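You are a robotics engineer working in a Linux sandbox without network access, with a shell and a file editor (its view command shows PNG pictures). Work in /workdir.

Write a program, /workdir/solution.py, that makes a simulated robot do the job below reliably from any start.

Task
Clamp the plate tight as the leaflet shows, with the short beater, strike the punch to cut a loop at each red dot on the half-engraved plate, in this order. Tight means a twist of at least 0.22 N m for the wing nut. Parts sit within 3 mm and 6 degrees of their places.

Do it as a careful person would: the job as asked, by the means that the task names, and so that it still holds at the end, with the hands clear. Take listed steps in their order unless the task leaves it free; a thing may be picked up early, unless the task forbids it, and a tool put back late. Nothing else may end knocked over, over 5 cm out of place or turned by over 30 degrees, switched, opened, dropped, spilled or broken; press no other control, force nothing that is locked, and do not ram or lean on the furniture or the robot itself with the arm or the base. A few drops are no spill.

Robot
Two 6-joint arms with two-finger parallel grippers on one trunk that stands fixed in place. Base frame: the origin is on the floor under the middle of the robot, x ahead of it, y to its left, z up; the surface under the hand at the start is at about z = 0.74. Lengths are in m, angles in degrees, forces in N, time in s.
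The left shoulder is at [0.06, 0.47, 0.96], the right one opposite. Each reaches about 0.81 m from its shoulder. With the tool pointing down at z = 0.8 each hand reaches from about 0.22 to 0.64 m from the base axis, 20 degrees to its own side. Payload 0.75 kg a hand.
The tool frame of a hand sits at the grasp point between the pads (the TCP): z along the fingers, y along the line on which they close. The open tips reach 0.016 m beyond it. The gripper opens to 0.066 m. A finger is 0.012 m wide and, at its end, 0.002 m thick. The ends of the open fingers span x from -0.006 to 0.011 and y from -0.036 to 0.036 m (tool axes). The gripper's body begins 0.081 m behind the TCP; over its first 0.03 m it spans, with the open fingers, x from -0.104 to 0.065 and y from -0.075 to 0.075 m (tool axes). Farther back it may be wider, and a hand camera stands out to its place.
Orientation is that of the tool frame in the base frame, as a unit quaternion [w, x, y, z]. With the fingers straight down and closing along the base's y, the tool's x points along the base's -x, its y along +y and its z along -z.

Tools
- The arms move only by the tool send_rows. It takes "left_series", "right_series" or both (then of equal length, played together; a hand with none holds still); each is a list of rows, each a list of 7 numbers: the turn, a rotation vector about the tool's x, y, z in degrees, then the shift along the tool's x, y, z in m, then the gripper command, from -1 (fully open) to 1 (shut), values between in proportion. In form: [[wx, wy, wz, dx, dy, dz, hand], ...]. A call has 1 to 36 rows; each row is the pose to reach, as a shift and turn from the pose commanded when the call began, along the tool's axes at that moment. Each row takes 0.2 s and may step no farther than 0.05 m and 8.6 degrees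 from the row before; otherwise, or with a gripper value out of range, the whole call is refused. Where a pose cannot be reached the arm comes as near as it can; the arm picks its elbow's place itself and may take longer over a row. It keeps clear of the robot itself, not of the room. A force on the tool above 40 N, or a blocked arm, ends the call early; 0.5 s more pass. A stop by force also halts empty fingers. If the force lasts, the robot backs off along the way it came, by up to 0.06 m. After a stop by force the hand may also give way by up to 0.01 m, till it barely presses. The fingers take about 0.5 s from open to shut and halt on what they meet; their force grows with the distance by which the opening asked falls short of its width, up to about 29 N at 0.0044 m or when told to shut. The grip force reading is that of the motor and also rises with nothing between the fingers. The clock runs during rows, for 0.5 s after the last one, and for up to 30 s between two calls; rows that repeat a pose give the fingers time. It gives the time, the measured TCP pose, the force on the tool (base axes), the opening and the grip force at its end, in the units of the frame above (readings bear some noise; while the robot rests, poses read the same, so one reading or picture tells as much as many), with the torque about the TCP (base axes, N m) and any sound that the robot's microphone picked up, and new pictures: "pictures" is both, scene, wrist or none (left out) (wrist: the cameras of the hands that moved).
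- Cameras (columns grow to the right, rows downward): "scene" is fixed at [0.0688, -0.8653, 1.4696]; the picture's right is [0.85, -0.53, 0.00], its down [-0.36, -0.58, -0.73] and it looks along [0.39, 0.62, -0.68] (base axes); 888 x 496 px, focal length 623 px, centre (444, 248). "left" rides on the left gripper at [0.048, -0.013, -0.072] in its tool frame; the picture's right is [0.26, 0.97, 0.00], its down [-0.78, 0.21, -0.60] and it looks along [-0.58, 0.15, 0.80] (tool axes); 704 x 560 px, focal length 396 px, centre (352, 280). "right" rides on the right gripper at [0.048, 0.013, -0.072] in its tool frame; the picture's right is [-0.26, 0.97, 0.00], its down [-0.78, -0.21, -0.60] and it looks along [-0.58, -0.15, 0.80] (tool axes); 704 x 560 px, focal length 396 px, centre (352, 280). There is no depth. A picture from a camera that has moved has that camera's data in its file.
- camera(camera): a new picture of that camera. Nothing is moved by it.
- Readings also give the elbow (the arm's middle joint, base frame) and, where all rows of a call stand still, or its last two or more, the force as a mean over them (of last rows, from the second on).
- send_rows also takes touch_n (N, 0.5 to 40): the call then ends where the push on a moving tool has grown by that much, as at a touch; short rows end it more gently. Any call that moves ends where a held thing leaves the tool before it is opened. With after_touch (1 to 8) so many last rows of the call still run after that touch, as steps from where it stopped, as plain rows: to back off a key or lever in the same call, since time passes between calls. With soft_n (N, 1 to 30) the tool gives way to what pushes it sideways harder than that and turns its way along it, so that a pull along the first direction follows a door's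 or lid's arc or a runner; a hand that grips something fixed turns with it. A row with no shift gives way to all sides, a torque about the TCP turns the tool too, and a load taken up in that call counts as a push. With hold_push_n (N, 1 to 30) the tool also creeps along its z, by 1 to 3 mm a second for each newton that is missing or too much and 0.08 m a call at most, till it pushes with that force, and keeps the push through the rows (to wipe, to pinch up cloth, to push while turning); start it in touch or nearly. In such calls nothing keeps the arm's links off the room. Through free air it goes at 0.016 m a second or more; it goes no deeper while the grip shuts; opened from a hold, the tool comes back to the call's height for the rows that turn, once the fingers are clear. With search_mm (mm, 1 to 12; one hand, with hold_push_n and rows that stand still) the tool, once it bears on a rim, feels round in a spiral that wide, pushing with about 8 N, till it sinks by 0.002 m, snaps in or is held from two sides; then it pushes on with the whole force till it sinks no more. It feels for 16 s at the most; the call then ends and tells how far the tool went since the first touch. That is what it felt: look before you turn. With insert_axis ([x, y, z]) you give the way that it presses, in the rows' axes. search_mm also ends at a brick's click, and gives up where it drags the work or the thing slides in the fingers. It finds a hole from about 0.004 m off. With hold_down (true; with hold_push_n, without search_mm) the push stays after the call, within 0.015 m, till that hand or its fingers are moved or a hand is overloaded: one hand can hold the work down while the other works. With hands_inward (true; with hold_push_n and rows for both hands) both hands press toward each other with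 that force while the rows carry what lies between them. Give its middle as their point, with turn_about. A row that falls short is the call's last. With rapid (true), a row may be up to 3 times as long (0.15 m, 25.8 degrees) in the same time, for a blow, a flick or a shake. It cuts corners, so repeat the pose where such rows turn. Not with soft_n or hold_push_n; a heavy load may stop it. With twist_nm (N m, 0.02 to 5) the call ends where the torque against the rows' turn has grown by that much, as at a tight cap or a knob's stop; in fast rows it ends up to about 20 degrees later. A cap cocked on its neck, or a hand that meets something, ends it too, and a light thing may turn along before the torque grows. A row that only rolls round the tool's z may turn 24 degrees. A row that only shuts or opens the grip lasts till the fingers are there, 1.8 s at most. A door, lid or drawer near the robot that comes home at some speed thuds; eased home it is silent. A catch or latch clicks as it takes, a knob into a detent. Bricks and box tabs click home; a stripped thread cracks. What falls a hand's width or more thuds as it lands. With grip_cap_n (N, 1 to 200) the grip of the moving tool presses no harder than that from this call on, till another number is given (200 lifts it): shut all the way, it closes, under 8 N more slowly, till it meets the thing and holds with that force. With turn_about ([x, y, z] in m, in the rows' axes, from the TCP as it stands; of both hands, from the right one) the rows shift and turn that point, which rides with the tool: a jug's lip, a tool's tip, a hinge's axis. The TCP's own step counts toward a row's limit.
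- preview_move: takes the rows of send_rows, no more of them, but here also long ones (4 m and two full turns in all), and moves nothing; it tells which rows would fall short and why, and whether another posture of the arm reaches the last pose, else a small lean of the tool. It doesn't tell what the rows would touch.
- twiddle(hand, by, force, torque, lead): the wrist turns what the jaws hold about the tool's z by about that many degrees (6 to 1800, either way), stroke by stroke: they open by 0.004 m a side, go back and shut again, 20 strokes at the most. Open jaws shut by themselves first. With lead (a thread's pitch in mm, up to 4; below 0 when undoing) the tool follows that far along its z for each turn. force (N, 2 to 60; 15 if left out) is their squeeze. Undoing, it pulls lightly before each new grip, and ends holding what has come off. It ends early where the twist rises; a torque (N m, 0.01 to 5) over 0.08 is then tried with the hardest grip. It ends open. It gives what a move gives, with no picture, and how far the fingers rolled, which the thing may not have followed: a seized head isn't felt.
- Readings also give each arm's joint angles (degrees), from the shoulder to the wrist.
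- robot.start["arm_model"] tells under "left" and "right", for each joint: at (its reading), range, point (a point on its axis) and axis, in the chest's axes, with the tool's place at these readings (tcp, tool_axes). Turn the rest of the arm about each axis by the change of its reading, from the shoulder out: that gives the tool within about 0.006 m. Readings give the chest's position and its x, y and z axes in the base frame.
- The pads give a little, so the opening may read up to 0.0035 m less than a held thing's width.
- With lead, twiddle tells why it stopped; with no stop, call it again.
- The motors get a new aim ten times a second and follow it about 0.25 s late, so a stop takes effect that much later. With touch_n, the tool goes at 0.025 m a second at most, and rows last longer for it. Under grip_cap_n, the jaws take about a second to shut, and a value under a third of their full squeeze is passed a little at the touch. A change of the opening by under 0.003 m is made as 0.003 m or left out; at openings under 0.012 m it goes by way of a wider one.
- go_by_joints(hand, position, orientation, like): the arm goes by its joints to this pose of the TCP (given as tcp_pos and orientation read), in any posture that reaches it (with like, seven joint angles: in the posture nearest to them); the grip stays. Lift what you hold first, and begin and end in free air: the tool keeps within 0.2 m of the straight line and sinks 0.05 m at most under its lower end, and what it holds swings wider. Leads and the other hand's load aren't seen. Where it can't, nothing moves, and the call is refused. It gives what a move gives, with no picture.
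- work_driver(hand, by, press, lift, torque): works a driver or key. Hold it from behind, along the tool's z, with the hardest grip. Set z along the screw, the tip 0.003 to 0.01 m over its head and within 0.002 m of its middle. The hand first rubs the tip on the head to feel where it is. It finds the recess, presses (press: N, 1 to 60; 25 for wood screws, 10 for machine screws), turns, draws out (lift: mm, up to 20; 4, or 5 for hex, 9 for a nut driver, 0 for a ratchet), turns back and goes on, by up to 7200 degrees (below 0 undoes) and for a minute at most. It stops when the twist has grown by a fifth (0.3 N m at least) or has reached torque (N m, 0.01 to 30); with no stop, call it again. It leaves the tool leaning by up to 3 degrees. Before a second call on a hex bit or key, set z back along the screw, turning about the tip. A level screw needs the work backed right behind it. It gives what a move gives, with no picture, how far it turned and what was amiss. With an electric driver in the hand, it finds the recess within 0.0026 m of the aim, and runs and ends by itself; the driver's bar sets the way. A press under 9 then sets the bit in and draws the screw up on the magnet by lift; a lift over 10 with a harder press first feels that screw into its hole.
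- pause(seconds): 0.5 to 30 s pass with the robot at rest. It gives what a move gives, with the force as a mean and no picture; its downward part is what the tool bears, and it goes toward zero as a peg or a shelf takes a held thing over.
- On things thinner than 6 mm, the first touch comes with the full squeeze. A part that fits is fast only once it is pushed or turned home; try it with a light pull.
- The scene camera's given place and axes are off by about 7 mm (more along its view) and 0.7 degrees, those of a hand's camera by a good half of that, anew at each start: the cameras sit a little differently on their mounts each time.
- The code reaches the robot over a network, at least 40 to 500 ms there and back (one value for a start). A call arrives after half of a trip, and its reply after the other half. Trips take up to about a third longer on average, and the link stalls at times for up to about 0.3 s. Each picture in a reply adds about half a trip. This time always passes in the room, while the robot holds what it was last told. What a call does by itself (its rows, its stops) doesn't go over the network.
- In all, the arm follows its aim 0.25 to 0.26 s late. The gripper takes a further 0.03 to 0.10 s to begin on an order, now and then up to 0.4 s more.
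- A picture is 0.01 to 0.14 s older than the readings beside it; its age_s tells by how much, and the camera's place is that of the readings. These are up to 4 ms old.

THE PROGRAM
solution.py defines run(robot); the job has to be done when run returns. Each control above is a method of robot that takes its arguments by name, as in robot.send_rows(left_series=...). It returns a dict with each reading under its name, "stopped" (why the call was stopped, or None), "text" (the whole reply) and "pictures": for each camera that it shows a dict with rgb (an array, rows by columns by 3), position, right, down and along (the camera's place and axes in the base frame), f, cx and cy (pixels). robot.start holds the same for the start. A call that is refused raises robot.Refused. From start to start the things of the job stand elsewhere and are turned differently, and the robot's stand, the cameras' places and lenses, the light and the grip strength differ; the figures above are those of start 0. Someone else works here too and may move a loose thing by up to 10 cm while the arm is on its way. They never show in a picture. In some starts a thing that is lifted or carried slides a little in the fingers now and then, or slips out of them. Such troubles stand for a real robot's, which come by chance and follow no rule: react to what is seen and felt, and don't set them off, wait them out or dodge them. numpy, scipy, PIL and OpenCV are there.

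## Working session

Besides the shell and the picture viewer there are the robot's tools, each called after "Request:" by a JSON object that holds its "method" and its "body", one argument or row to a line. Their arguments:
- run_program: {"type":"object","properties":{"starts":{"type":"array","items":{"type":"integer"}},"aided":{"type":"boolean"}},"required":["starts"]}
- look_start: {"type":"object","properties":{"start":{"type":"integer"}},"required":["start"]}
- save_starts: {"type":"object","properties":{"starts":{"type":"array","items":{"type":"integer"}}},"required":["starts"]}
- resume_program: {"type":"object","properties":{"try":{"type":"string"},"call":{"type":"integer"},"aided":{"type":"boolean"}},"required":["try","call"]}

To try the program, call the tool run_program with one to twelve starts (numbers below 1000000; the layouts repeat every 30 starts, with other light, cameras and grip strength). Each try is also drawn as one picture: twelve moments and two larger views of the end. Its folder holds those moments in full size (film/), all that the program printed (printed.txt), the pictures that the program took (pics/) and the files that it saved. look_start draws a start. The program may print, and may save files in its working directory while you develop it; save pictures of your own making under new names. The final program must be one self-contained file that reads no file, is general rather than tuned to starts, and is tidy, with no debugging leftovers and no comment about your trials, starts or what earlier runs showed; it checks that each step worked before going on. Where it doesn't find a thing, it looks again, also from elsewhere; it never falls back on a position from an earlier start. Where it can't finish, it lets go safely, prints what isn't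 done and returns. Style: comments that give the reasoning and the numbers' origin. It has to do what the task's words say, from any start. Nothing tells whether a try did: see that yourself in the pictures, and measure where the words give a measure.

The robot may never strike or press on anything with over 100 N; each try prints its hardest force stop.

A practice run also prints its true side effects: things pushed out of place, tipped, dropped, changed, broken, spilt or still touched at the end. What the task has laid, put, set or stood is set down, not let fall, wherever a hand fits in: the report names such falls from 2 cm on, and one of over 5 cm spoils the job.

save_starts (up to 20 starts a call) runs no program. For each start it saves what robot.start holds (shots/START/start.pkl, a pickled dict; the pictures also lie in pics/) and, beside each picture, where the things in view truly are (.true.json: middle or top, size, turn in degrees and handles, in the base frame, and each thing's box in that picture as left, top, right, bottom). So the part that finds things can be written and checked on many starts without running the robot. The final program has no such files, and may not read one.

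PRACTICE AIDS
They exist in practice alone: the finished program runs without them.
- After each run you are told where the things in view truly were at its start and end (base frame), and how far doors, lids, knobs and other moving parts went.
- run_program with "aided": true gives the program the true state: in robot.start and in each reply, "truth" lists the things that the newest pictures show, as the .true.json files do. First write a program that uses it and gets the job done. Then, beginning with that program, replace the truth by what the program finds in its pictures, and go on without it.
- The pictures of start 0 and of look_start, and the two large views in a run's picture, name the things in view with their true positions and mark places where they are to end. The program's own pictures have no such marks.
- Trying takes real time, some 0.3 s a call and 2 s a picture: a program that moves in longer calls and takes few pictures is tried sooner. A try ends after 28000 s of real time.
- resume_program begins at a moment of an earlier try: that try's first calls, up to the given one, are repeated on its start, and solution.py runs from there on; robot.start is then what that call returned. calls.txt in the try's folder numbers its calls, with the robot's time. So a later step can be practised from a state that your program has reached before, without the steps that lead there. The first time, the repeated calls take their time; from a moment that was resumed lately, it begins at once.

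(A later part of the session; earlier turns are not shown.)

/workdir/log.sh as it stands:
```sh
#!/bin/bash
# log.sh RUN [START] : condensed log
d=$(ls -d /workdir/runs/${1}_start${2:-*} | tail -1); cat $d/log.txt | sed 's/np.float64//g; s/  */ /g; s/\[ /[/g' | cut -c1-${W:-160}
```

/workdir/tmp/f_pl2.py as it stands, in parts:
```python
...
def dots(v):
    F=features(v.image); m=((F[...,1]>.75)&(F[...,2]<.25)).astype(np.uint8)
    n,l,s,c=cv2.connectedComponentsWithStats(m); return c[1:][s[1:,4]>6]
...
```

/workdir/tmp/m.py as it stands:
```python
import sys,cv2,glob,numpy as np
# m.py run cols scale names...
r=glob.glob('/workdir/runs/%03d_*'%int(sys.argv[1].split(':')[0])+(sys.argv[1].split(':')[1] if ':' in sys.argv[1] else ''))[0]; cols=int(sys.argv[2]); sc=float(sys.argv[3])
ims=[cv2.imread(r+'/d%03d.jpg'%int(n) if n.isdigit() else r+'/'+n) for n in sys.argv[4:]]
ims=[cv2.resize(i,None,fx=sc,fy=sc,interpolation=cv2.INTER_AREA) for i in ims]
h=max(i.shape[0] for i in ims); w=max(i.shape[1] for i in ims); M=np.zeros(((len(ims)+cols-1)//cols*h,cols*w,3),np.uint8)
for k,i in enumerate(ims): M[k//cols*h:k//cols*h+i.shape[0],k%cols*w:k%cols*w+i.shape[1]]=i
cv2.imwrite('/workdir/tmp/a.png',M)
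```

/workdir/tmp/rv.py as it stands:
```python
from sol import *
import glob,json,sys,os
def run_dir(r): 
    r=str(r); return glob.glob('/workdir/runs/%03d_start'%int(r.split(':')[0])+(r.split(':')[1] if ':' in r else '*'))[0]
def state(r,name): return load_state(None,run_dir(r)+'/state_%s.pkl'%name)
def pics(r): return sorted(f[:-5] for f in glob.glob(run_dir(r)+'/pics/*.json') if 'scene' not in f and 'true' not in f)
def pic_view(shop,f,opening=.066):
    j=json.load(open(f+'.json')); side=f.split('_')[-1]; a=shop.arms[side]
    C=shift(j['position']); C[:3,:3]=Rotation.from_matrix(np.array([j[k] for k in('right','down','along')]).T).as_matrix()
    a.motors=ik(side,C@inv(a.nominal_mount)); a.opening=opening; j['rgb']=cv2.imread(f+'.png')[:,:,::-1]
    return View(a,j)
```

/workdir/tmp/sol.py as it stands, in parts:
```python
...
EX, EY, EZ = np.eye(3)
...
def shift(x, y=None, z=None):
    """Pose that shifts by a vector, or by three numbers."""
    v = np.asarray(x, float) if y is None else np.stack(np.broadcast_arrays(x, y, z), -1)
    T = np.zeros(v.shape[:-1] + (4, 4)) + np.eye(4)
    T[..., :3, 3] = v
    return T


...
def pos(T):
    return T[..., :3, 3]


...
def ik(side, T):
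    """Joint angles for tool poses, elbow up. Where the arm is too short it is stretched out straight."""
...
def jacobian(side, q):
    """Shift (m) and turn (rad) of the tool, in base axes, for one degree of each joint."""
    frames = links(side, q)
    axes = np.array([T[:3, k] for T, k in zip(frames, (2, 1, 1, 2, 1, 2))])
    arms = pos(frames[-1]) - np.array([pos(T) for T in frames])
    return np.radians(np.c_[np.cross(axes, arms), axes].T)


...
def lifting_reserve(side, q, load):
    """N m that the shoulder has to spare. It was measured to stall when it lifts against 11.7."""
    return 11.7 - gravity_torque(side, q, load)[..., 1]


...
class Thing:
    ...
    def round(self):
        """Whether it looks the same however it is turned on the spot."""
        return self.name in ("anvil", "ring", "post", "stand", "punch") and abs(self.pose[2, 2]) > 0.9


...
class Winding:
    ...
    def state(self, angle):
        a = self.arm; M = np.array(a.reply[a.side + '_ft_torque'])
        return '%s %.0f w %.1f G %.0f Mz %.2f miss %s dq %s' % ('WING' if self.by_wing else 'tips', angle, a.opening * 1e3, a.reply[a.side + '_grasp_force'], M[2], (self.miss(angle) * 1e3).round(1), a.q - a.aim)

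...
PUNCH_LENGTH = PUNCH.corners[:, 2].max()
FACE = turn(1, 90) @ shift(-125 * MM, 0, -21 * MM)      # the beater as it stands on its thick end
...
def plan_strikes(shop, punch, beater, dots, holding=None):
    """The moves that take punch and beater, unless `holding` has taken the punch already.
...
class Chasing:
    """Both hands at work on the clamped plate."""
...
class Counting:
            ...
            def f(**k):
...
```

View /workdir/tmp/a.png

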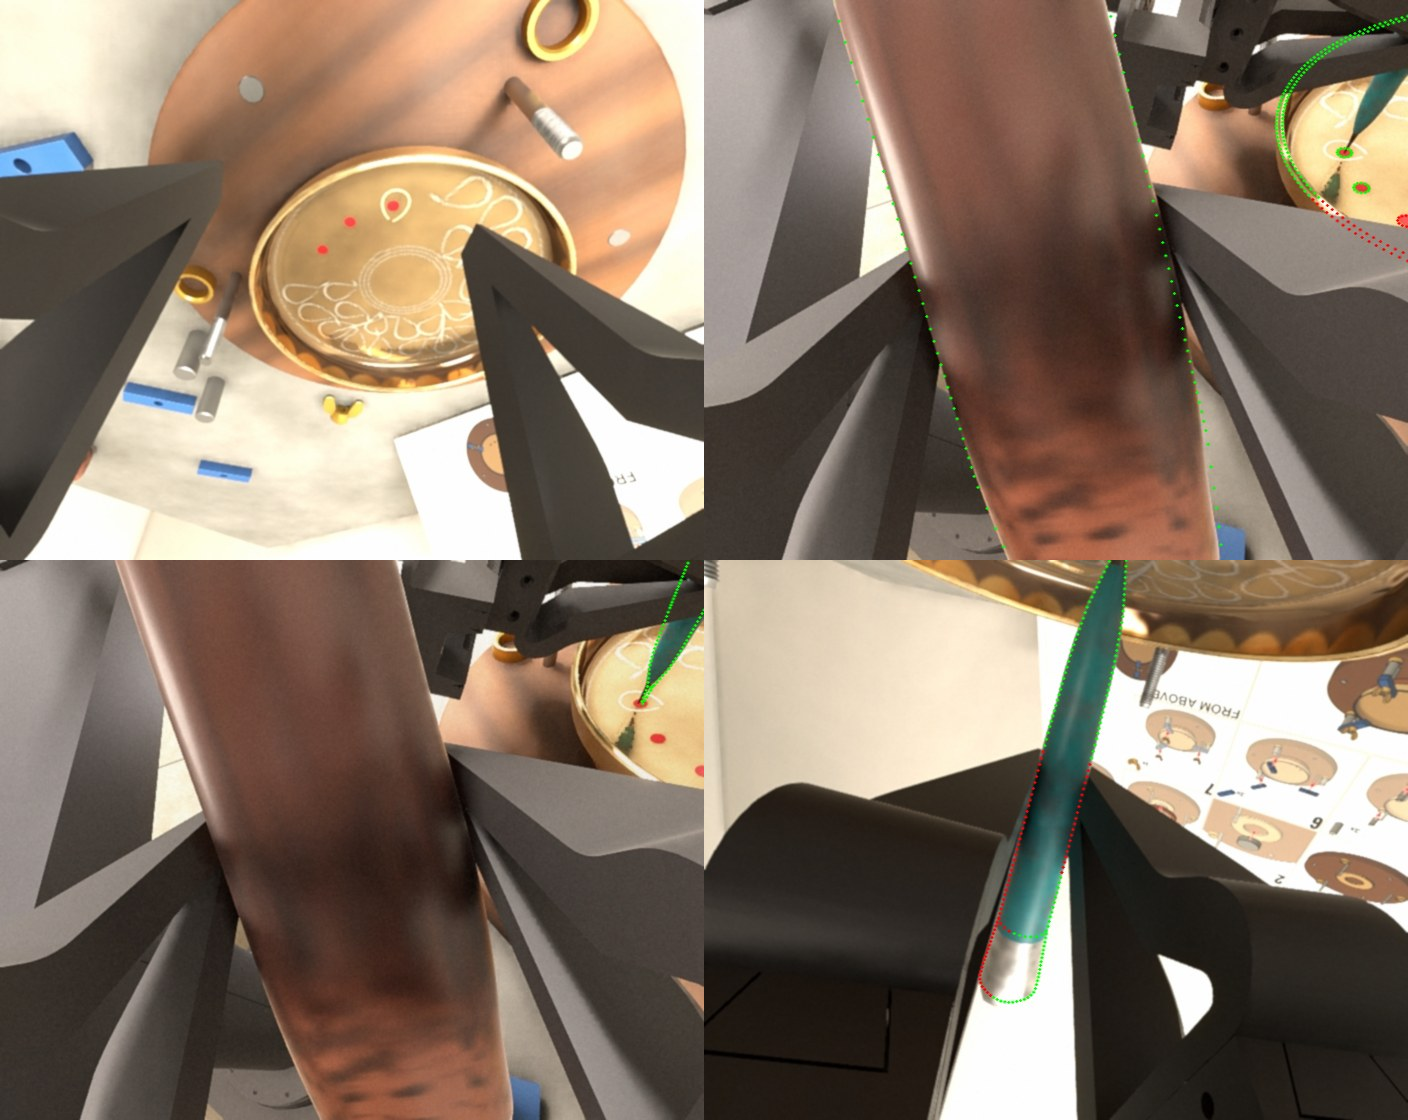

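Request:
{"method": "resume_program", "body": {
  "try": "071_start123",
  "call": 308,
  "aided": true
}}

```text
start 123: the program ran to its end; ended at 944 s after 78 calls; force stops 0; side effects: none; picture: runs/073_start123/film.png
truly, at the start (base frame, m): round anvil middle [0.435, 0.3, 0.749], turned -37.0 degrees; leather ring middle [0.567, 0.141, 0.749], turned 84.0 degrees; half-engraved plate middle [0.373, 0.155, 0.754], turned -179.0 degrees; heel post middle [0.495, -0.354, 0.76], turned 177.0 degrees; clamp strap middle [0.621, -0.314, 0.746], turned -20.0 degrees; heel post middle [0.454, -0.556, 0.76], turned -47.0 degrees; clamp strap middle [0.345, -0.325, 0.746], turned -19.0 degrees; heel post middle [0.556, -0.345, 0.76], turned 172.0 degrees; clamp strap middle [0.332, -0.219, 0.746], turned 50.0 degrees; wing nut middle [0.723, -0.477, 0.747], turned 119.0 degrees; wing nut middle [0.569, -0.605, 0.747], turned 134.0 degrees; wing nut middle [0.684, -0.164, 0.747], turned -104.0 degrees; short beater middle [0.496, -0.446, 0.762], turned 3.0 degrees; teal punch middle [0.552, 0.286, 0.806], turned -107.0 degrees; punch stand middle [0.554, 0.288, 0.761], turned -107.0 degrees
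truly, at the end (base frame, m): leather ring middle [0.506, -0.11, 0.779], turned 109.0 degrees; half-engraved plate middle [0.507, -0.11, 0.796], turned -91.0 degrees; heel post middle [0.495, -0.354, 0.76], turned 177.0 degrees; clamp strap middle [0.621, -0.314, 0.746], turned -20.0 degrees; heel post middle [0.454, -0.556, 0.76], turned -47.0 degrees; clamp strap middle [0.345, -0.325, 0.746], turned -19.0 degrees; heel post middle [0.556, -0.345, 0.76], turned 172.0 degrees; clamp strap middle [0.332, -0.219, 0.746], turned 50.0 degrees; wing nut middle [0.723, -0.477, 0.747], turned 119.0 degrees; wing nut middle [0.569, -0.605, 0.747], turned 134.0 degrees; wing nut middle [0.43, -0.313, 0.747], turned -110.0 degrees; short beater middle [0.495, -0.446, 0.762], turned 3.0 degrees; teal punch middle [0.556, 0.29, 0.806], turned -106.0 degrees; punch stand middle [0.553, 0.289, 0.761], turned -107.0 degrees; leaflet middle [0.84, -0.132, 0.873], turned -88.0 degrees
```

```bash
cd /workdir; W=200 ./log.sh 073 123 | grep -E 'blow|aside|FAIL'; python3 tmp/m.py 72:136 2 .6 26 30 ; cd tmp; cat > blow1.py <<'E'
from rv import *
import sol
sol.LOG=lambda s:None
for r,n in (('71:136','tight'),('71:136','p2'),('71:123','tight'),('71:142','tight'),('71:146','tight'),('71:133','tight'),('71:148','tight'),('71:138','tight'),('71:145','tight'),('71:140','tight')):
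    shop=state(r,n); c=Chasing(shop)
    h,s=plan_strikes(shop,*c.tools,c.dots)
    head=shift(c.dots[0]+PUNCH_LENGTH*EZ)@s.end@FACE
    q=ik(s.side,head@s.grip); J=jacobian(s.side,q)
    qh=ik(h.side,shift(c.dots[0])@h.end@h.grip)
    T=head@s.grip
    print(r,n,'cost %.2f %.2f'%(h.cost,s.cost),'q',q.round(),'J2',(J[:3,1]*1e3).round(1),'toolz',T[:3,2],'toolx',T[:3,0],'grip',pos(s.grip)*1e3,'res %.1f'%lifting_reserve(s.side,q,.3),'| hold',qh.round())
E
python3 blow1.py
```

```text
[329 816s] aside 0.4158 [16.78 22.15 122.16 79.65 61.03 41.01] 4.64
[344 851s] blow 0 0.058 3.667 49.78 [-46.4 27. 80.6] y-174.0 t0 [-0.3 2.3 25.6] y-91.0 t0
[345 853s] aside 0.17 [9.7 28.51 109.6 85.56 39.4 56.98] 3.156
[359 885s] blow 1 0.058 20.89 115.7 [-51.3 2. 80.6] y-174.0 t1 [-0.3 2.3 25.6] y-91.0 t0
71:136 tight cost 1.25 0.04 q [ 30.  32.  92. 108.  65.  53.] J2 [ 0.9  0.5 -9.8] toolz [ 0.  1. -0.] toolx [0. 0. 1.] grip [18.8  0.  23. ] res 2.0 | hold [ -64.   48.   85.  115.   44. -136.]
71:136 p2 cost 1.17 0.04 q [ 30.  32.  92. 108.  65.  53.] J2 [ 0.9  0.5 -9.8] toolz [ 0.  1. -0.] toolx [0. 0. 1.] grip [18.8  0.  23. ] res 2.0 | hold [ -61.   46.   90.  128.   39. -145.]
71:123 tight cost 2.08 0.42 q [ 26.  26. 103. 112.  65.  46.] J2 [ 0.9  0.4 -9.2] toolz [ 0.13  0.99 -0.  ] toolx [0. 0. 1.] grip [18.8  0.  23. ] res 2.8 | hold [ -63.   51.   72.  103.   31. -119.]
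71:142 tight cost 1.07 0.07 q [  44.   34.   86.  115.   53. -129.] J2 [  0.8   0.8 -10.7] toolz [0. 1. 0.] toolx [-0.  0. -1.] grip [13.2  0.  23. ] res 1.4 | hold [ -69.   39.  105.  104.   60. -144.]
71:146 tight cost 1.13 0.11 q [40. 40. 69. 93. 49. 73.] J2 [  0.8   0.7 -11.3] toolz [ 0.    0.98 -0.17] toolx [0.   0.17 0.98] grip [18.06  0.   23.43] res 0.6 | hold [ -62.   41.  100.  109.   55. -142.]
71:133 tight cost 1.07 0.89 q [ 48.  29.  76.  58.  36. 108.] J2 [  0.7   0.8 -11. ] toolz [ 0.11  0.86 -0.5 ] toolx [0.07 0.5  0.87] grip [16.42  0.   23.86] res 1.4 | hold [ -68.   39.  105.  105.   60. -144.]
71:148 tight cost 1.16 0.04 q [  37.   33.   88.  106.   65. -125.] J2 [ 0.9  0.7 -9.9] toolz [-0.13  0.99  0.  ] toolx [-0.  0. -1.] grip [13.2  0.  23. ] res 1.8 | hold [ -68.   42.   98.  109.   55. -141.]
71:138 tight cost 1.15 0.06 q [ 40.  30.  94. 115.  58.  48.] J2 [  0.8   0.6 -10.1] toolz [ 0.  1. -0.] toolx [0. 0. 1.] grip [18.8  0.  23. ] res 2.0 | hold [ -69.   41.  100.  109.   55. -142.]
71:145 tight cost 1.08 0.04 q [ 39.  30.  95. 114.  59.  48.] J2 [  0.8   0.6 -10. ] toolz [ 0.  1. -0.] toolx [0. 0. 1.] grip [18.8  0.  23. ] res 2.1 | hold [ -69.   42.   98.  109.   55. -141.]
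71:140 tight cost 1.48 0.06 q [ 28.  22. 108. 109.  69.  46.] J2 [ 0.9  0.5 -8.5] toolz [ 0.  1. -0.] toolx [0. 0. 1.] grip [18.8  0.  23. ] res 3.4 | hold [ -71.   52.   77.  104.   48. -128.]
```

View /workdir/tmp/a.png

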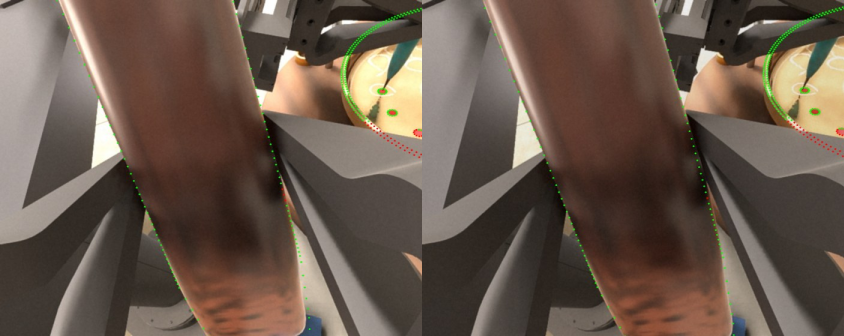

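```bash
cd /workdir; ls runs/071_start136/pics | sort -n | tail -32 | tr '\n' ' '; python3 - <<'E'
import cv2,numpy as np,glob
fs=sorted(glob.glob('runs/071_start136/pics/1[45]*_right.png'))
ims=[cv2.resize(cv2.imread(f)[0:170,480:704],None,fx=2,fy=2,interpolation=cv2.INTER_CUBIC) for f in fs][:16]
print([f.split('/')[-1] for f in fs])
while len(ims)%4: ims.append(ims[0]*0)
cv2.imwrite('tmp/a.png',np.vstack([np.hstack(ims[i:i+4]) for i in range(0,len(ims),4)]))
E
```

```text
1506_left.json 1506_left.png 1514_right.json 1514_right.png 1526_right.json 1526_right.png 1536_right.json 1536_right.png 1546_right.json 1546_right.png 1551_right.json 1551_right.png 1553_left.json 1553_left.png 1558_right.json 1558_right.png 1567_right.json 1567_right.png 1575_right.json 1575_right.png 1583_right.json 1583_right.png 1589_right.json 1589_right.png 1592_right.json 1592_right.png 1601_left.json 1601_left.png 1603_left.json 1603_left.png 1616_left.json 1616_left.png ['1407_right.png', '1409_right.png', '1428_right.png', '1444_right.png', '1461_right.png', '1469_right.png', '1478_right.png', '147_right.png', '1483_right.png', '1492_right.png', '1499_right.png', '1504_right.png', '1514_right.png', '1526_right.png', '1536_right.png', '1546_right.png', '1551_right.png', '1558_right.png', '1567_right.png', '1575_right.png', '1583_right.png', '1589_right.png', '1592_right.png']
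```

View /workdir/tmp/a.png

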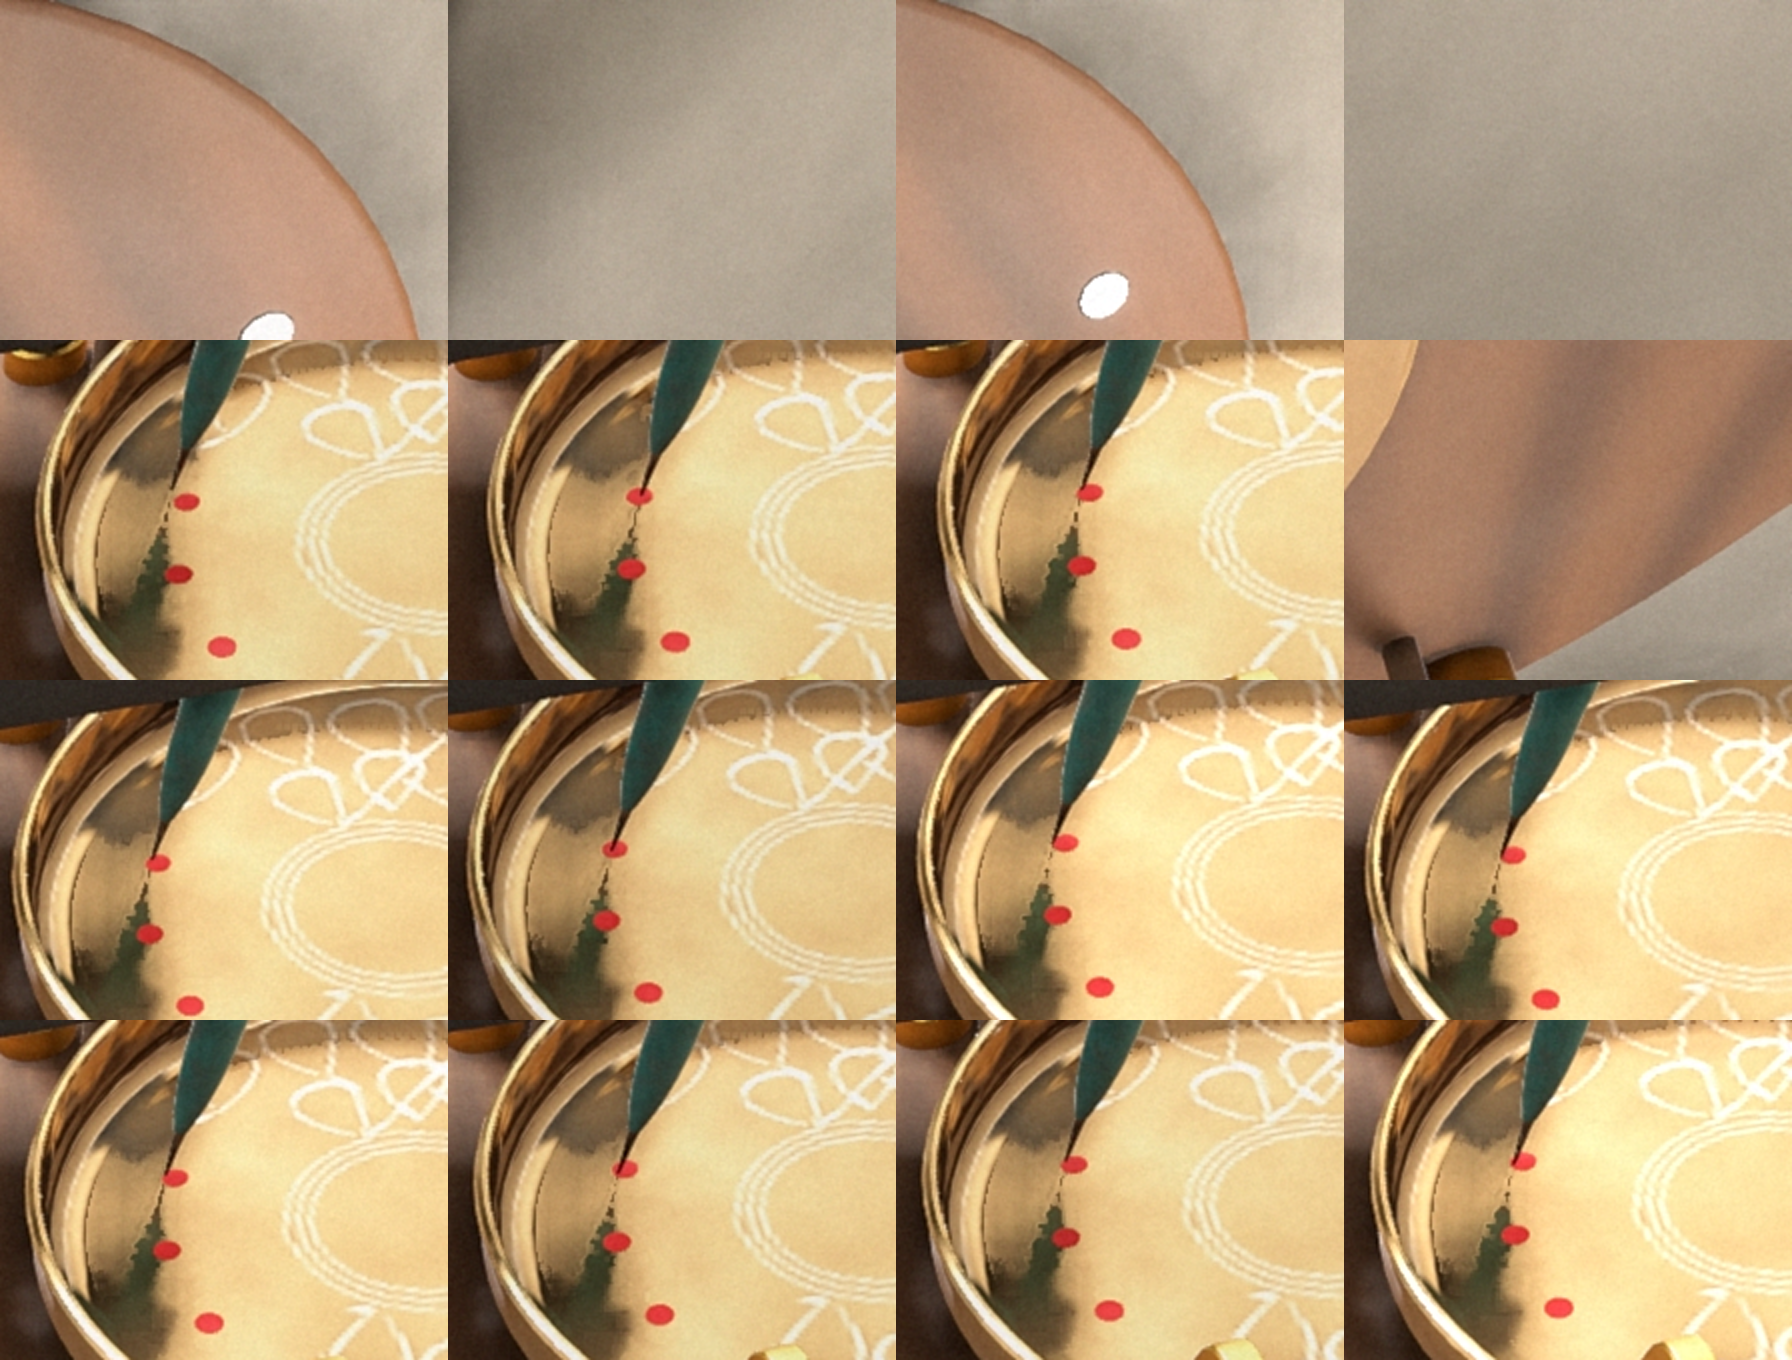

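```bash
cd /workdir; sed -n 1,200p src/60_plan.py
```

```text
# ----------------------------------------------------------------------------------------------
# Planning. The far side of the block is at the very end of both arms' reach, so the way a part
# is taken decides whether it can be put there; where no grip suits both ends it is set down and
# taken anew.
# ----------------------------------------------------------------------------------------------

def disc(radius):
    return cv2.getStructuringElement(cv2.MORPH_ELLIPSE, (2 * radius + 1, 2 * radius + 1))


class Terrain:
    """The height of all that stands on the table, by the millimetre.

    What is above it can also be reached from straight above, so one test covers the way in too.
    """
    CORNER, SIZE = np.array([0.1, -0.85]), np.array([900, 1700])

    def __init__(self, things, aim=2):
        """`aim`: mm by which the hand may be off when it is lined up with care; else that is 7."""
        height = np.full(self.SIZE, TABLE, np.float32)
        for shape, T in [(TRUNK, np.eye(4))] + things:
            for solid in shape.solids:
                cells = (apply(T, solid.corners)[:, :2] - self.CORNER) / MM
                low, high = (np.clip(c, 0, self.SIZE).astype(int) for c in (cells.min(0), cells.max(0) + 2))
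                x, y = np.mgrid[low[0]:high[0], low[1]:high[1]] * MM + self.CORNER[:, None, None]
                top = solid.roof(T, x, y)
                if shape.hollow:
                    inside = np.hypot(x - T[0, 3], y - T[1, 3]) < shape.hollow[0] * MM
                    top[inside] = T[2, 3] + shape.hollow[1] * MM
                patch = height[low[0]:high[0], low[1]:high[1]]
                np.maximum(patch, top, out=patch)
        self.tight, self.wide = cv2.dilate(height, disc(aim)), cv2.dilate(height, disc(7))

    def gap(self, heights, T, points):
        """For each pose, how far the lowest of these points is above the ground under it."""
        gaps = []
        for first in range(0, len(T), 500):
            P = apply(T[first:first + 500].astype(np.float32), points.astype(np.float32))
            i, j = (np.clip((P[..., k] - self.CORNER[k]) / MM + 0.5, 0, self.SIZE[k] - 1).astype(int)
                    for k in (0, 1))
            gaps.append((P[..., 2] - heights[i, j]).min(-1))
        return np.concatenate(gaps) if gaps else np.zeros(0)


FINGER_SKIN = cover(FINGER, 5 * MM)
BODY_SKIN = np.concatenate([cover(solid, 14 * MM) for solid in HAND_BODY])


def finger_points(*openings):
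    return np.concatenate([apply(T, FINGER_SKIN) for opening in openings for T in both_fingers(opening)])


def pose_costs(side, T, terrain, openings, load, lift=0.04):
    """How awkward each tool pose is: about 0 with room all round, infinite if it cannot be had."""
    flat = T.reshape(-1, 4, 4)
    costs = np.full(len(flat), np.inf)
    # At full stretch a degree of shoulder or elbow is worth under a millimetre, which `posture` makes up for.
    spare = np.array([0, -1.3, 4, 0, 0, 0])
    room = joint_room(ik(side, flat) + spare)
    k = np.flatnonzero(room > 1.5)
    room = np.minimum(room[k], joint_room(ik(side, shift(lift * EZ) @ flat[k]) + spare) + 1)
    k, room = k[room > 1.5], room[room > 1.5]
    fingers = finger_points(*openings)
    corners = np.concatenate([solid.corners for solid in HAND_BODY])
    for heights, points, least in ((terrain.tight, corners, 2), (terrain.tight, fingers, 0.4),
                                   (terrain.wide, BODY_SKIN, 2)):
        gap = terrain.gap(heights, flat[k], points)
        k, room, gap = (a[gap > least * MM] for a in (k, room, gap))
    costs[k] = (2 * np.exp(-room / 7) + np.exp(-gap / (6 * MM))
                + 0.8 * (terrain.gap(terrain.wide, flat[k], fingers) < 0)
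                + (2.5 * np.maximum(0.5 - lifting_reserve(side, ik(side, flat[k]), load), 0)) ** 2)
    return costs.reshape(T.shape[:-2])


def pinch(point, yaw, pitch, depth):
    """Tool pose that has `point` (mm) between the pads, `depth` mm beyond the TCP."""
    return shift(np.array(point) * MM) @ pointing(yaw, pitch) @ shift(-PAD_X, 0, -depth * MM)


def settling(shape, lean=0, rest=np.eye(4)):
    """A part that is put down leaning about x rocks on its lowest edge into a rest: both poses."""
    put, settled = resting(shape, turn(0, lean) @ rest), resting(shape, rest)
    edge = shape.corners[apply(put, shape.corners)[:, 2] < 0.1 * MM].mean(0)
    return put, shift(apply(put - settled, edge[None])[0] * [1, 1, 0]) @ settled


class Kind:
    """How a sort of part is handled.

    `grips`: (tool pose in the part's frame, cost); `width`: what the fingers span in them;
    `alike`: turns that leave it looking the same; `rests`: the ways to put it on the table;
    `play`: mm and degrees by which it may sit off the grip, along and about the tool's axes.
    """

    def __init__(self, name, shape, mass, width, grips, alike, rests=None, play=((3, 1, 3), (2, 6, 2))):
        self.name, self.shape, self.mass, self.width = name, shape, mass, width * MM
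        self.grips, self.grip_costs = (np.array(column) for column in zip(*grips))
        self.alike, self.rests = np.reshape(alike, (-1, 4, 4)), rests or [settling(shape)]
        self.play, self.held_shape = play, shape
        self.wide = min(self.width + 14 * MM, MAX_OPENING)      # opening on the way to it
        self.loose = self.width + 5 * MM                        # opening that lets it go
        self.exact = True

    def rough(self, pose, roll, opening):
        """Grips for a part that no hand can take squarely: the open fingers straddle it askew,
        and turn it as they shut. That is good enough to bring it nearer."""
        foot = shift(*apply(pose, self.shape.middle[None])[0, :2], apply(pose, self.shape.corners)[:, 2].min())
        lying = inv(foot) @ pose
        outward = heading(pos(pose) - SHOULDER[nearest_side(pos(pose))])
        yaw, pitch, along, aside, z = np.array(list(itertools.product(
            outward + np.arange(-90, 90, 5), PITCHES[4:], range(-15, 6, 5), range(-8, 9, 4), (5, 6.5, 9, 10.5)))).T
        grips = (turn(2, yaw) @ shift(along * MM, aside * MM, z * MM) @ pointing(0, pitch) @ turn(2, roll)
                 @ shift(-PAD_X, 0, -15 * MM))
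        square = np.unique((lying @ self.alike[:, None] @ self.grips)[..., :3, 1].reshape(-1, 3).round(2), axis=0)
        askew = np.degrees(np.arccos(np.minimum(abs(square @ grips[:, :3, 1].T).max(0), 1)))
        grips = inv(lying) @ grips
        costs = steep(pitch) + (askew / 45) ** 2 + (along / 12) ** 2 + abs(aside) / 12 + (z - 5) / 3
        # The part has to lie between the middles of the pads.
        skin = np.concatenate([cover(solid, 5 * MM) for solid in self.shape.solids])
        between = abs(apply(inv(grips), skin)[..., ::2] - (PAD_X, 6 * MM)).max(-1) < 6 * MM
        keep = between.sum(1) >= 4
        rough = Kind(self.name, self.shape, self.mass, 8, zip(grips[keep], costs[keep]), np.eye(4), [(lying, lying)])
        rough.wide, rough.loose, rough.exact = opening, MAX_OPENING, False
        return rough


SMALL_PARTS = ("post", "strap", "nut")
ROUND = turn(2, np.arange(0, 360, 7.5))
HALF_TURN = turn(2, [0, 180])
PITCHES = (-40, -30, -20, -10, 0, 10, 20, 30, 38, 44, 48, 52, 56, 60)


def steep(pitch):
    """A steep hand is the stiffest. Tipped backward, its camera looks straight down and misses the foot."""
    return (pitch / 55) ** 2 + np.maximum(-pitch, 0) / 25


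KINDS = {kind.name: kind for kind in (
    Kind("anvil", ANVIL, 0.28, 50, [(pinch((0, 0, z), 0, p, 10), steep(p) + (z - 13) / 4)
                                    for p in PITCHES for z in (13, 14.5, 16)], ROUND),
    Kind("ring", RING, 0.1, 17.5, [(pinch((0, 63.2, 12.5), yaw, p, 11), 3 * steep(p))
                                   for p in PITCHES[1:] for yaw in (0, 180)], ROUND),
    Kind("plate", PLATE, 0.35, 4, [(turn(2, a) @ shift(0, 82 * MM, 20 * MM) @ turn(0, -lean) @ pinch((0, 0, 0), yaw, p, 8),
                                    3 * steep(p) + abs(lean - 12) / 15)
                                   for a in range(0, 360, 6) for p in (-20, 0, 20) for yaw in (0, 180)
                                   for lean in (4, 12)], np.eye(4),
         play=((0.7, 0.7, 0.05), (0.1, 0.1, 1))),   # only a short arc of its rim is seen in the hand
    Kind("post", POST, 0.08, 18, [(pinch((0, 0, z), 0, p, d), steep(p) + (z - 27) / 20 + (d - 6) / 12)
                                  for p in PITCHES for z, d in ((27, 6), (33, 9), (36, 12))],
         [ROUND, about(POST.middle, turn(0, 180)) @ ROUND]),
    Kind("strap", STRAP, 0.05, 18, [(pinch((x, 0, z), 0, p, 11), steep(p) + (x / 25) ** 2 + (z - 7) / 5)
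                                    for p in PITCHES for x in (-26, -18, -9, 0, 9, 18) for z in (7, 8.5)], HALF_TURN),
    Kind("nut", NUT, 0.03, 41, [(pinch((0, 0, 18), 90, p, d), (d - 7) / 8)
                                for p in range(-180, 180, 5) for d in (7, 13, 15)], HALF_TURN,
         [settling(NUT, a) for a in (0, 20, -20, 28, -28)] + 2 * [settling(NUT, 0, turn(0, 110))]),
)}


class Station:
    """A place where a part is taken or put: for each arm and grip, the best way to hold it there."""

    def __init__(self, kind, poses, terrain, openings, slack=None):
        """`poses`: the part's poses that will do; `slack`: what each costs beyond the rest."""
        self.poses = (np.reshape(poses, (-1, 1, 4, 4)) @ kind.alike).reshape(-1, 4, 4)
        tools = self.poses[None] @ kind.grips[:, None]
        costs = np.array([pose_costs(side, tools, terrain, openings, kind.mass) for side in SIDES])
        costs += 0.5 * (angle_between(tools[..., :3, 2], -EZ) / 55) ** 2
        if slack is not None:
            costs += np.repeat(slack, len(kind.alike))
        self.choice, self.costs = costs.argmin(-1), costs.min(-1)
        self.least = (self.costs + kind.grip_costs).min()
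        self.settle = None                      # on the table: how the part moves once it is let go


class Move:
    """One arm takes a part at one pose and puts it at another, in one grip."""

    def __init__(self, kind, first, second):
        costs = first.costs + second.costs + kind.grip_costs
        best = np.unravel_index(np.argmin(costs), costs.shape)
        self.cost, self.side, self.grip = costs[best], SIDES[best[0]], kind.grips[best[1]]
        self.start, self.end = first.poses[first.choice[best]], second.poses[second.choice[best]]
        self.kind, self.settle = kind, second.settle


def parking_stations(kind, terrain, block, rng):
    """Random free patches of the table, each as a place to put a part and a place to take it from."""
    room = int(kind.shape.radius / MM) + 16     # a finger still fits beside its neighbours
    patch = disc(room) > 0
    for _ in range(20000):
        spot = rng.uniform((worktop(block)[0, 0] + room * MM, -0.48), (0.6, 0.45))
        if rng.random() < 0.4:
            spot[1] = rng.normal(0, 0.12)       # both arms reach the middle
        i, j = ((spot - terrain.CORNER) / MM).astype(int)
        heights = terrain.tight[i - room:i + room + 1, j - room:j + room + 1]
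        if heights.shape == patch.shape and heights[patch].max() < TABLE + MM:
            site = shift(*spot, TABLE) @ turn(2, rng.uniform(0, 360))
            put, settled = site @ np.array(kind.rests[rng.integers(len(kind.rests))])
```

```bash
cd /workdir; cat src/20_shapes.py; sed -n 1,125p src/75_handle.py
```

```text
# ----------------------------------------------------------------------------------------------
# Shapes. Each thing is a few convex solids; they give its outline in a picture, what it hides
# and what a hand must keep clear of. Sizes are in mm, measured with the hand cameras.
# ----------------------------------------------------------------------------------------------

class Solid:
    def __init__(self, corners, contrast=None):
        """`contrast`: how it differs from its surroundings in (lightness, redness, yellowness)."""
        hull = ConvexHull(np.asarray(corners, float) * MM)
        self.corners = hull.points[np.sort(hull.vertices)]
        self.planes = hull.equations[np.unique(hull.equations.round(5), axis=0, return_index=True)[1]]
        self.contrast = contrast

    def depth(self, points):
        """Distance outside the solid (too small near its edges, which is the safe side)."""
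        return (points @ self.planes[:, :3].T + self.planes[:, 3]).max(-1)

    def roof(self, T, x, y):
        """Height of the solid's top over these places when it stands at T; zero beside it."""
        n = self.planes[:, :3] @ T[:3, :3].T
        n[abs(n[:, 2]) < 1e-6, 2] = 1e-6
        z = (n @ pos(T) - self.planes[:, 3] - x[..., None] * n[:, 0] - y[..., None] * n[:, 1]) / n[:, 2]
        top = z[..., n[:, 2] > 0].min(-1)
        return np.where(top >= z[..., n[:, 2] < 0].max(-1), top, 0)

    def hides(self, eye, points, margin):
        """Whether the solid, grown by a margin, lies between the eye and each point."""
        start = self.planes[:, :3] @ eye + self.planes[:, 3] - margin
        slope = (points - eye) @ self.planes[:, :3].T
        t = -start / np.where(abs(slope) < 1e-9, 1e-9, slope)
        enters = np.where(slope < -1e-9, t, 0).max(1)
        leaves = np.where(slope >= -1e-9, t, 1).min(1)
        return enters < np.minimum(leaves, 1)


def circle(radius, z, at=(0, 0), n=48):
    a = np.arange(n) * 2 * np.pi / n
    return np.c_[at[0] + radius * np.cos(a), at[1] + radius * np.sin(a), np.full(n, z)]


def lathe(profile, at=(0, 0), n=48):
    """Corners of a round solid from (radius, height) pairs."""
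    return np.concatenate([circle(r, z, at, n) for r, z in profile])


def box(x, y, z):
    return np.array([(a, b, c) for a in x for b in y for c in z], float)


class Rim:
    """A circular edge that is not on the outline: round a hole, or where two faces meet.

    `half` says where it shows, on the side "near" to the eye, "far" from it or "all" round;
    `facing` is the way (up 1, down -1) from which it can be seen at all.
    """

    def __init__(self, radius, z, half, contrast=None, at=(0, 0), facing=1):
        self.radius, self.half, self.contrast, self.facing = radius * MM, half, contrast, facing
        self.centre = np.array([at[0], at[1], z]) * MM


class Shape:
    def __init__(self, solids, rims=(), outlined=None, hollow=None, blur=1.2):
        """`outlined`: the solids whose outline is looked for; `hollow`: radius and floor of a hole;
        `blur`: pixels by which an edge may lie off the outline."""
        self.solids, self.rims, self.hollow, self.blur = list(solids), list(rims), hollow, blur
        self.outlined = self.solids if outlined is None else list(outlined)
        self.corners = np.concatenate([s.corners for s in self.solids])
        self.middle = (self.corners.min(0) + self.corners.max(0)) / 2
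        self.radius = np.linalg.norm(self.corners - self.middle, axis=1).max()

    def plain(self, blur):
        """The shape for views in which its colour is lost in shade or glare: any edge will do."""
        return Shape([Solid(solid.corners / MM) for solid in self.solids], blur=blur)


def cover(solid, step):
    """Points on a solid's surface, about `step` apart, its corners among them."""
    found = []
    for a, b, c in solid.corners[ConvexHull(solid.corners).simplices]:
        n = int(max(np.linalg.norm([a - b, b - c, c - a], axis=1)) / step * 1.5) + 1
        u, v = np.nonzero(np.add.outer(np.arange(n + 1), np.arange(n + 1)) <= n)
        found.append(a + np.outer(u / n, b - a) + np.outer(v / n, c - a))
    found = np.concatenate(found)
    return np.r_[solid.corners, found[np.unique(np.floor(found / step), axis=0, return_index=True)[1]]]


# Contrasts of the materials against the grey table and the brown block.
GOLD, BLUE, BROWN, PALE = (0.25, 0, 0.8), (0, -0.6, -0.6), (0, 1.5, 0), (1, 0, 0)
STEEL_ON_WOOD, TEAL = (0.15, -1.2, 0), (0, -1, 0)

# The block's frame is at the middle of its top, with x towards the stud farthest from the robot.
BLOCK_HEIGHT, BLOCK_RADIUS = 30, 151.4
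STUD_CIRCLE, STUD_HEIGHT, SOCKET_CIRCLE, SOCKET_HEIGHT, SCREW_CIRCLE = 108, 68.4, 135, 9.5, 125
STATIONS = (0, 120, -120)


def polar(radius, degrees):
    return radius * np.array([np.cos(np.radians(degrees)), np.sin(np.radians(degrees))])


def block_shape(stud_contrast):
    slab = Solid(lathe([(BLOCK_RADIUS, -BLOCK_HEIGHT), (BLOCK_RADIUS, -1)], n=72))
    seen = [Solid(lathe([(53.4, 0), (53.4, 4.7)], n=72), PALE)]
    dark = tuple(-np.array(PALE))
    rims = [Rim(BLOCK_RADIUS, -1, "far", BROWN), Rim(25.5, 5.3, "near", dark), Rim(25.5, 0, "far", dark)]
    for a in STATIONS:
        seen.append(Solid(lathe([(12.6, 0), (12.6, SOCKET_HEIGHT)], polar(SOCKET_CIRCLE, a)), (0.4, 0, 0.6)))
        seen.append(Solid(lathe([(3.85, 0), (3.85, STUD_HEIGHT - 1), (2.9, STUD_HEIGHT)],
                                polar(STUD_CIRCLE, a), 24), stud_contrast))
        rims.append(Rim(5.5, 0.5, "all", (0.5, -1, 0), polar(SCREW_CIRCLE, a + 60)))
    return Shape([slab] + seen, rims, outlined=seen)


BLOCK = block_shape(STEEL_ON_WOOD)
BLOCK_CLOSE = block_shape(None)                 # seen from low down, a stud has anything behind it


def turned_shape(radius, height, chamfer):
    """A steel cylinder. Its colour is the table's, but the top's chamfer always shows."""
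    profile = [(radius - chamfer, 0), (radius, chamfer), (radius, height - chamfer), (radius - chamfer, height)]
    return Shape([Solid(lathe(profile))],
                 [Rim(radius, height - chamfer, "near", PALE), Rim(radius, chamfer, "near", PALE, facing=-1)],
                 blur=1.9)


def beater_section(x, half_width, height, radius, inset=0):
    """Corners of a cut across the beater: a box with round edges."""
    return np.concatenate([circle(radius - inset, x, (y, z), 12)[:, [2, 0, 1]]
                           for y in (radius - half_width, half_width - radius) for z in (radius, height - radius)])


# Every part's frame is at the middle of its foot, with z up as it sits in the finished job.
ANVIL = turned_shape(25, 18, 1)
POST = turned_shape(9, 40, 1)
RING = Shape([Solid(lathe([(70.4, 0), (72, 1.6), (72, 16.4), (70.4, 18)], n=72), BROWN)],
             [Rim(54.5, 16.4, "near", (0, -1.5, 0)), Rim(54.5, 1.6, "far", (0, -1.5, 0))], hollow=(54.5, 0))
DOT_CIRCLE, DOT_ANGLES, PLATE_FLOOR = 52, (154, 180, 206), 9
DOTS = np.array([[*polar(DOT_CIRCLE, a), PLATE_FLOOR] for a in DOT_ANGLES]) * MM
PLATE = Shape([Solid(lathe([(74, 0), (80, 8), (85.5, 26), (84, 28)], n=72))],
              [Rim(85.1, 26.4, "all", (0.7, 0, 0.6)), Rim(82.6, 26.4, "all", (-0.7, 0, -0.3))]
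              + [Rim(3, PLATE_FLOOR, "all", (0, 1, -0.5), polar(DOT_CIRCLE, a)) for a in DOT_ANGLES],
              outlined=[], hollow=(77, PLATE_FLOOR))
STRAP = Shape([Solid(box((-34, 34), (-9, 9), (0, 12)), BLUE)],
              [Rim(4.5, 12, "all", (-1, 0, 0)), Rim(4.5, 0, "all", (-1, 0, 0), facing=-1)])
WING = ((6.8, 2.5), (16.2, 6.4), (20.8, 14), (20.2, 21.7), (19.2, 24.2), (15.9, 25.5), (12, 24.6), (6.9, 11))
NUT = Shape([Solid(lathe([(9.7, 0), (7.8, 10.8)], n=32), GOLD)]
            + [Solid([(s * x, y, z) for x, z in WING for y in (-2.3, 2.3)], GOLD) for s in (1, -1)])
BEATER = Shape([Solid(np.concatenate([beater_section(*s) for s in sections]), BROWN) for sections in (
    ((125, 27.3, 44.3, 10, 5.5), (123.3, 27.3, 44.3, 10, 1.7), (119, 27.3, 44.3, 10), (68, 26.5, 43.3, 10),
     (-64, 15.9, 31, 7.5)),
    ((-63, 15.9, 31, 7.5), (-122, 15.8, 28.5, 7.5), (-125, 15.8, 28.5, 7.5, 2)))], blur=2)
PUNCH = Shape([Solid(lathe([(1, 10), (3.7, 21), (4.7, 30), (5.45, 46), (6.7, 97)], n=24), TEAL),
               Solid(lathe([(6.7, 97), (8.1, 113), (8.2, 117), (6.2, 119.3), (3, 120)], n=24)),
               Solid(lathe([(0.3, 0), (1, 10)], n=24))], blur=1.6)
STAND = Shape([Solid(lathe([(30, 0), (32, 2), (32, 40), (30, 42)]), (0, 0.6, 0.8))])
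PUNCH_IN_STAND = 6 * MM                         # the floor of the stand's hole
LEAFLET = Shape([Solid([(x, y, z) for y in (-210, 210) for x, z in ((0, 0), (0, 8), (110, 265), (193, 0))], PALE)])

# The hand in tool axes. A finger is a wedge that thickens from its tip; it is given for a shut
# hand and moves out by half the opening. The slim one is what the hand's own camera sees of it.
PAD_X, MAX_OPENING = 2.8 * MM, 0.066
FINGER_END = np.array([7.8, 0, 16]) * MM        # the corner on the camera's side, which is the lower one
FINGER = Solid(np.concatenate([box((2.8 - w, 2.8 + w), y, (z,)) for w, y, z in (
    (5, (0, 2), 16), (11, (0, 10), 0), (24, (3.5, 26), -30), (31, (5, 38), -46), (24, (7, 40), -66))]))
SLIM_FINGER = Solid(np.r_[box((-2.0, 7.7), (0, 2.1), (16,)), box((-28.5, 34.2), (7.0,), (-60,)),
                          box((-18, 23.6), (33.3,), (-60,))], (-1, 0, 0))
FINGER_EDGES = (((16.3, 18.9, -25), (7.9, 2.5, 15)), ((6.7, 0.07, 16), (-1, -0.05, 15.7)),
                ((-2.4, 0.05, 14.7), (-16.3, 3.8, -25)))
HAND_BODY = [Solid(box((-26, 22), (-88, 88), (-93, -64))),                        # rail
             Solid(np.r_[box((20, 66), (-25, 25), (-86, -72)), box((40, 62), (-22, 22), (-64,))]),  # camera
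             Solid(np.r_[box((-126, -40), (-38, 38), (-130, -108)), box((-116, -96), (-38, 38), (-88,))]),
             Solid(box((-42, 32), (-36, 36), (-215, -92)))]                        # motor and wrist

# The robot's own deck and turrets (base frame), as near as it lets a hand come to them.
TRUNK = Shape([Solid(box((0, 175), (-700, 700), (700, 833)))]
              + [Solid(lathe([(112, 700), (112, 990)], at[:2] / MM, 24)) for at in SHOULDER.values()])


def both_fingers(opening):
    return [flip @ shift(0, opening / 2, 0) for flip in (np.eye(4), np.diag([1, -1, 1, 1.0]))]


def arm_shapes(side, q, opening):
    """Forearm, hand and fingers as (shape, pose) pairs."""
    frames = links(side, q)
    return ([(Shape([Solid(lathe([(45, 0), (45, 330)], n=8))]), frames[2]), (Shape(HAND_BODY), frames[5])]
            + [(Shape([FINGER]), frames[5] @ T) for T in both_fingers(opening)])


# ----------------------------------------------------------------------------------------------
# Taking and putting. The hand's camera sees both the part and its place, so what is corrected
# is the gap between the two, in which the arm's own errors cancel.
# ----------------------------------------------------------------------------------------------

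def imagined(arm, tool, opening):
    """The view that a hand's camera would have from a tool pose; only its geometry is of use."""
    view = copy.copy(arm.view)
    view.tool, view.camera, view.opening = tool, tool @ arm.mount, opening
    return view


def lookout(shop, arm, thing, tool, terrain):
    """A posture a little back from and over a tool pose, with a good view of a thing."""
    best, best_score = None, -np.inf
    opening = arm.opening if arm.hold else MAX_OPENING
    skin = hand_skin(arm, opening)
    others, top = shop.solids(thing.middle, thing), apply(thing.pose, thing.shape.corners)[:, 2].max()
    # A hand that lies nearly level with its camera underneath has to bow to see the table.
    for bow in (0, 25, 45):
        for back, up in itertools.product((0, 0.025, 0.05, 0.08), (0.02, 0.04, 0.07, 0.1, 0.13)):
            q = posture(arm.side, shift(up * EZ) @ tool @ shift(0, 0, -back) @ turn(1, bow), ik(arm.side, tool))
            T = fk(arm.side, q)
            # The hand stays above the thing's top, in case it has been moved under it.
            if terrain.gap(terrain.wide, T[None], skin)[0] > 4 * MM and apply(T, skin)[:, 2].min() > top + 3 * MM:
                view = imagined(arm, T, opening)
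                points = apply(thing.pose, outline(view, thing.shape, thing.pose, 12)[0])
                score = (view.inside(view.project(points), 15) & ~view.hidden(points, others)).mean() - 2 * (back + up)
                if score > best_score:
                    best, best_score = q, score
        if best_score > 0.4:
            break
    if best is None:
        raise Failed(f"there is no room to look at the {thing.name}")
    return best


def refit(shop, views, thing, stray=6, reaches=(22, 14, 8, 5, 3, 3)):
    """Fits a thing that stands on a level top to new views of it."""
    spin = 0.01 if thing.round else stray
    lean = 3 if thing.name == "punch" else 0.5  # it has that much play in its stand
    return fit_shape(views, thing.shape, thing.pose, freedom([stray, stray, 1.5], [lean, lean, spin]),
                     reaches, shop.solids(thing.middle, thing))


class Hold:
    """A thing in a hand. `grip` is the tool's pose in the thing's frame."""

    def __init__(self, shop, arm, thing, kind, grip):
        self.shop, self.arm, self.thing, self.kind, self.grip = shop, arm, thing, kind, grip
        self.skin = np.concatenate([cover(solid, 8 * MM) for solid in thing.shape.solids])
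        self.origin, self.taken = thing.pose, arm.tool      # where it was taken, and the hand's pose then
        self.settled = grip                     # the grip since the thing was last seen to shift

    @property
    def pose(self):
        return self.arm.tool @ inv(self.grip)

    @property
    def load(self):
        """Points of the thing in the tool's frame."""
        return apply(inv(self.grip), self.skin)

    @property
    def firm(self):
        """Whether the thing still keeps the fingers apart; the pads give by up to 3.5 mm."""
        return self.arm.opening > self.kind.width * 0.6 - 2 * MM

    def check(self):
        if not self.firm:
            raise Lost(f"the {self.thing.name} is not in the hand")

    def measure(self, view, pivots=(4, 8, 12, 17, 22)):
        """Sees how the thing sits in the fingers: it can slide along the pads and pivot between them.

        Every picture shows it from the same side, so the fits start from the same grip; one after
        the other they would creep along the line of sight.
        """
        self.check()
        starts = itertools.chain(
            [view.tool @ inv(self.settled), view.tool @ inv(self.grip)],
            (view.tool @ turn(1, sign * a) @ inv(self.grip) for a in pivots for sign in (-1, 1)),
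            (shift(-slide * MM * EZ) @ view.tool @ inv(self.grip) for slide in (5, 10)))
        # The fit turns the thing about its own origin, so the pivot between the pads is moved there.
        A = np.eye(6)
        A[:3, 3:] = np.cross(np.eye(3), pos(view.tool - view.tool @ inv(self.grip))).T
        prior, fits = A.T @ freedom(*self.kind.play, view.tool) @ A, []
        for start in starts:
            fits.append(fit_shape([view], self.kind.held_shape, start, prior, (24, 16, 10, 6, 4, 3, 3)))
            if fits[-1].match > 0.7:
                break
        # Only a clearly better fit is believed over the one that stays near the last grip.
        fit = max(fits, key=lambda fit: fit.match + 0.15 * (fit is fits[0]))
        if fit.match > 0.45:
            self.grip = inv(fit.pose) @ view.tool
            if fit is not fits[0]:
                self.settled = self.grip
        return fit

    def carry(self, pose):
        """Takes the thing to a pose in free air."""
        goal = posture(self.arm.side, pose @ self.grip, self.arm.q, pos(inv(self.grip)))
        self.shop.travel(self.arm, goal)
        self.check()

    def line_up(self, pose, height, tolerance=0.6 * MM):
        return self.arm.line_up(pose @ self.grip, height, pos(inv(self.grip)), tolerance)

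    def above(self, pose):
        """How far the thing is over a pose, where the fingers hold it."""
        return self.arm.tool[2, 3] - (pose @ self.grip)[2, 3]

    def release(self, rise=0.04):
        arm = self.arm
        self.thing.pose = self.pose
        arm.load = 0.0
        arm.relax()
        arm.set_grip(self.kind.loose)
        arm.hold = None
        arm.rise(rise)


def approach(shop, arm, thing, tool, opening, views=()):
```

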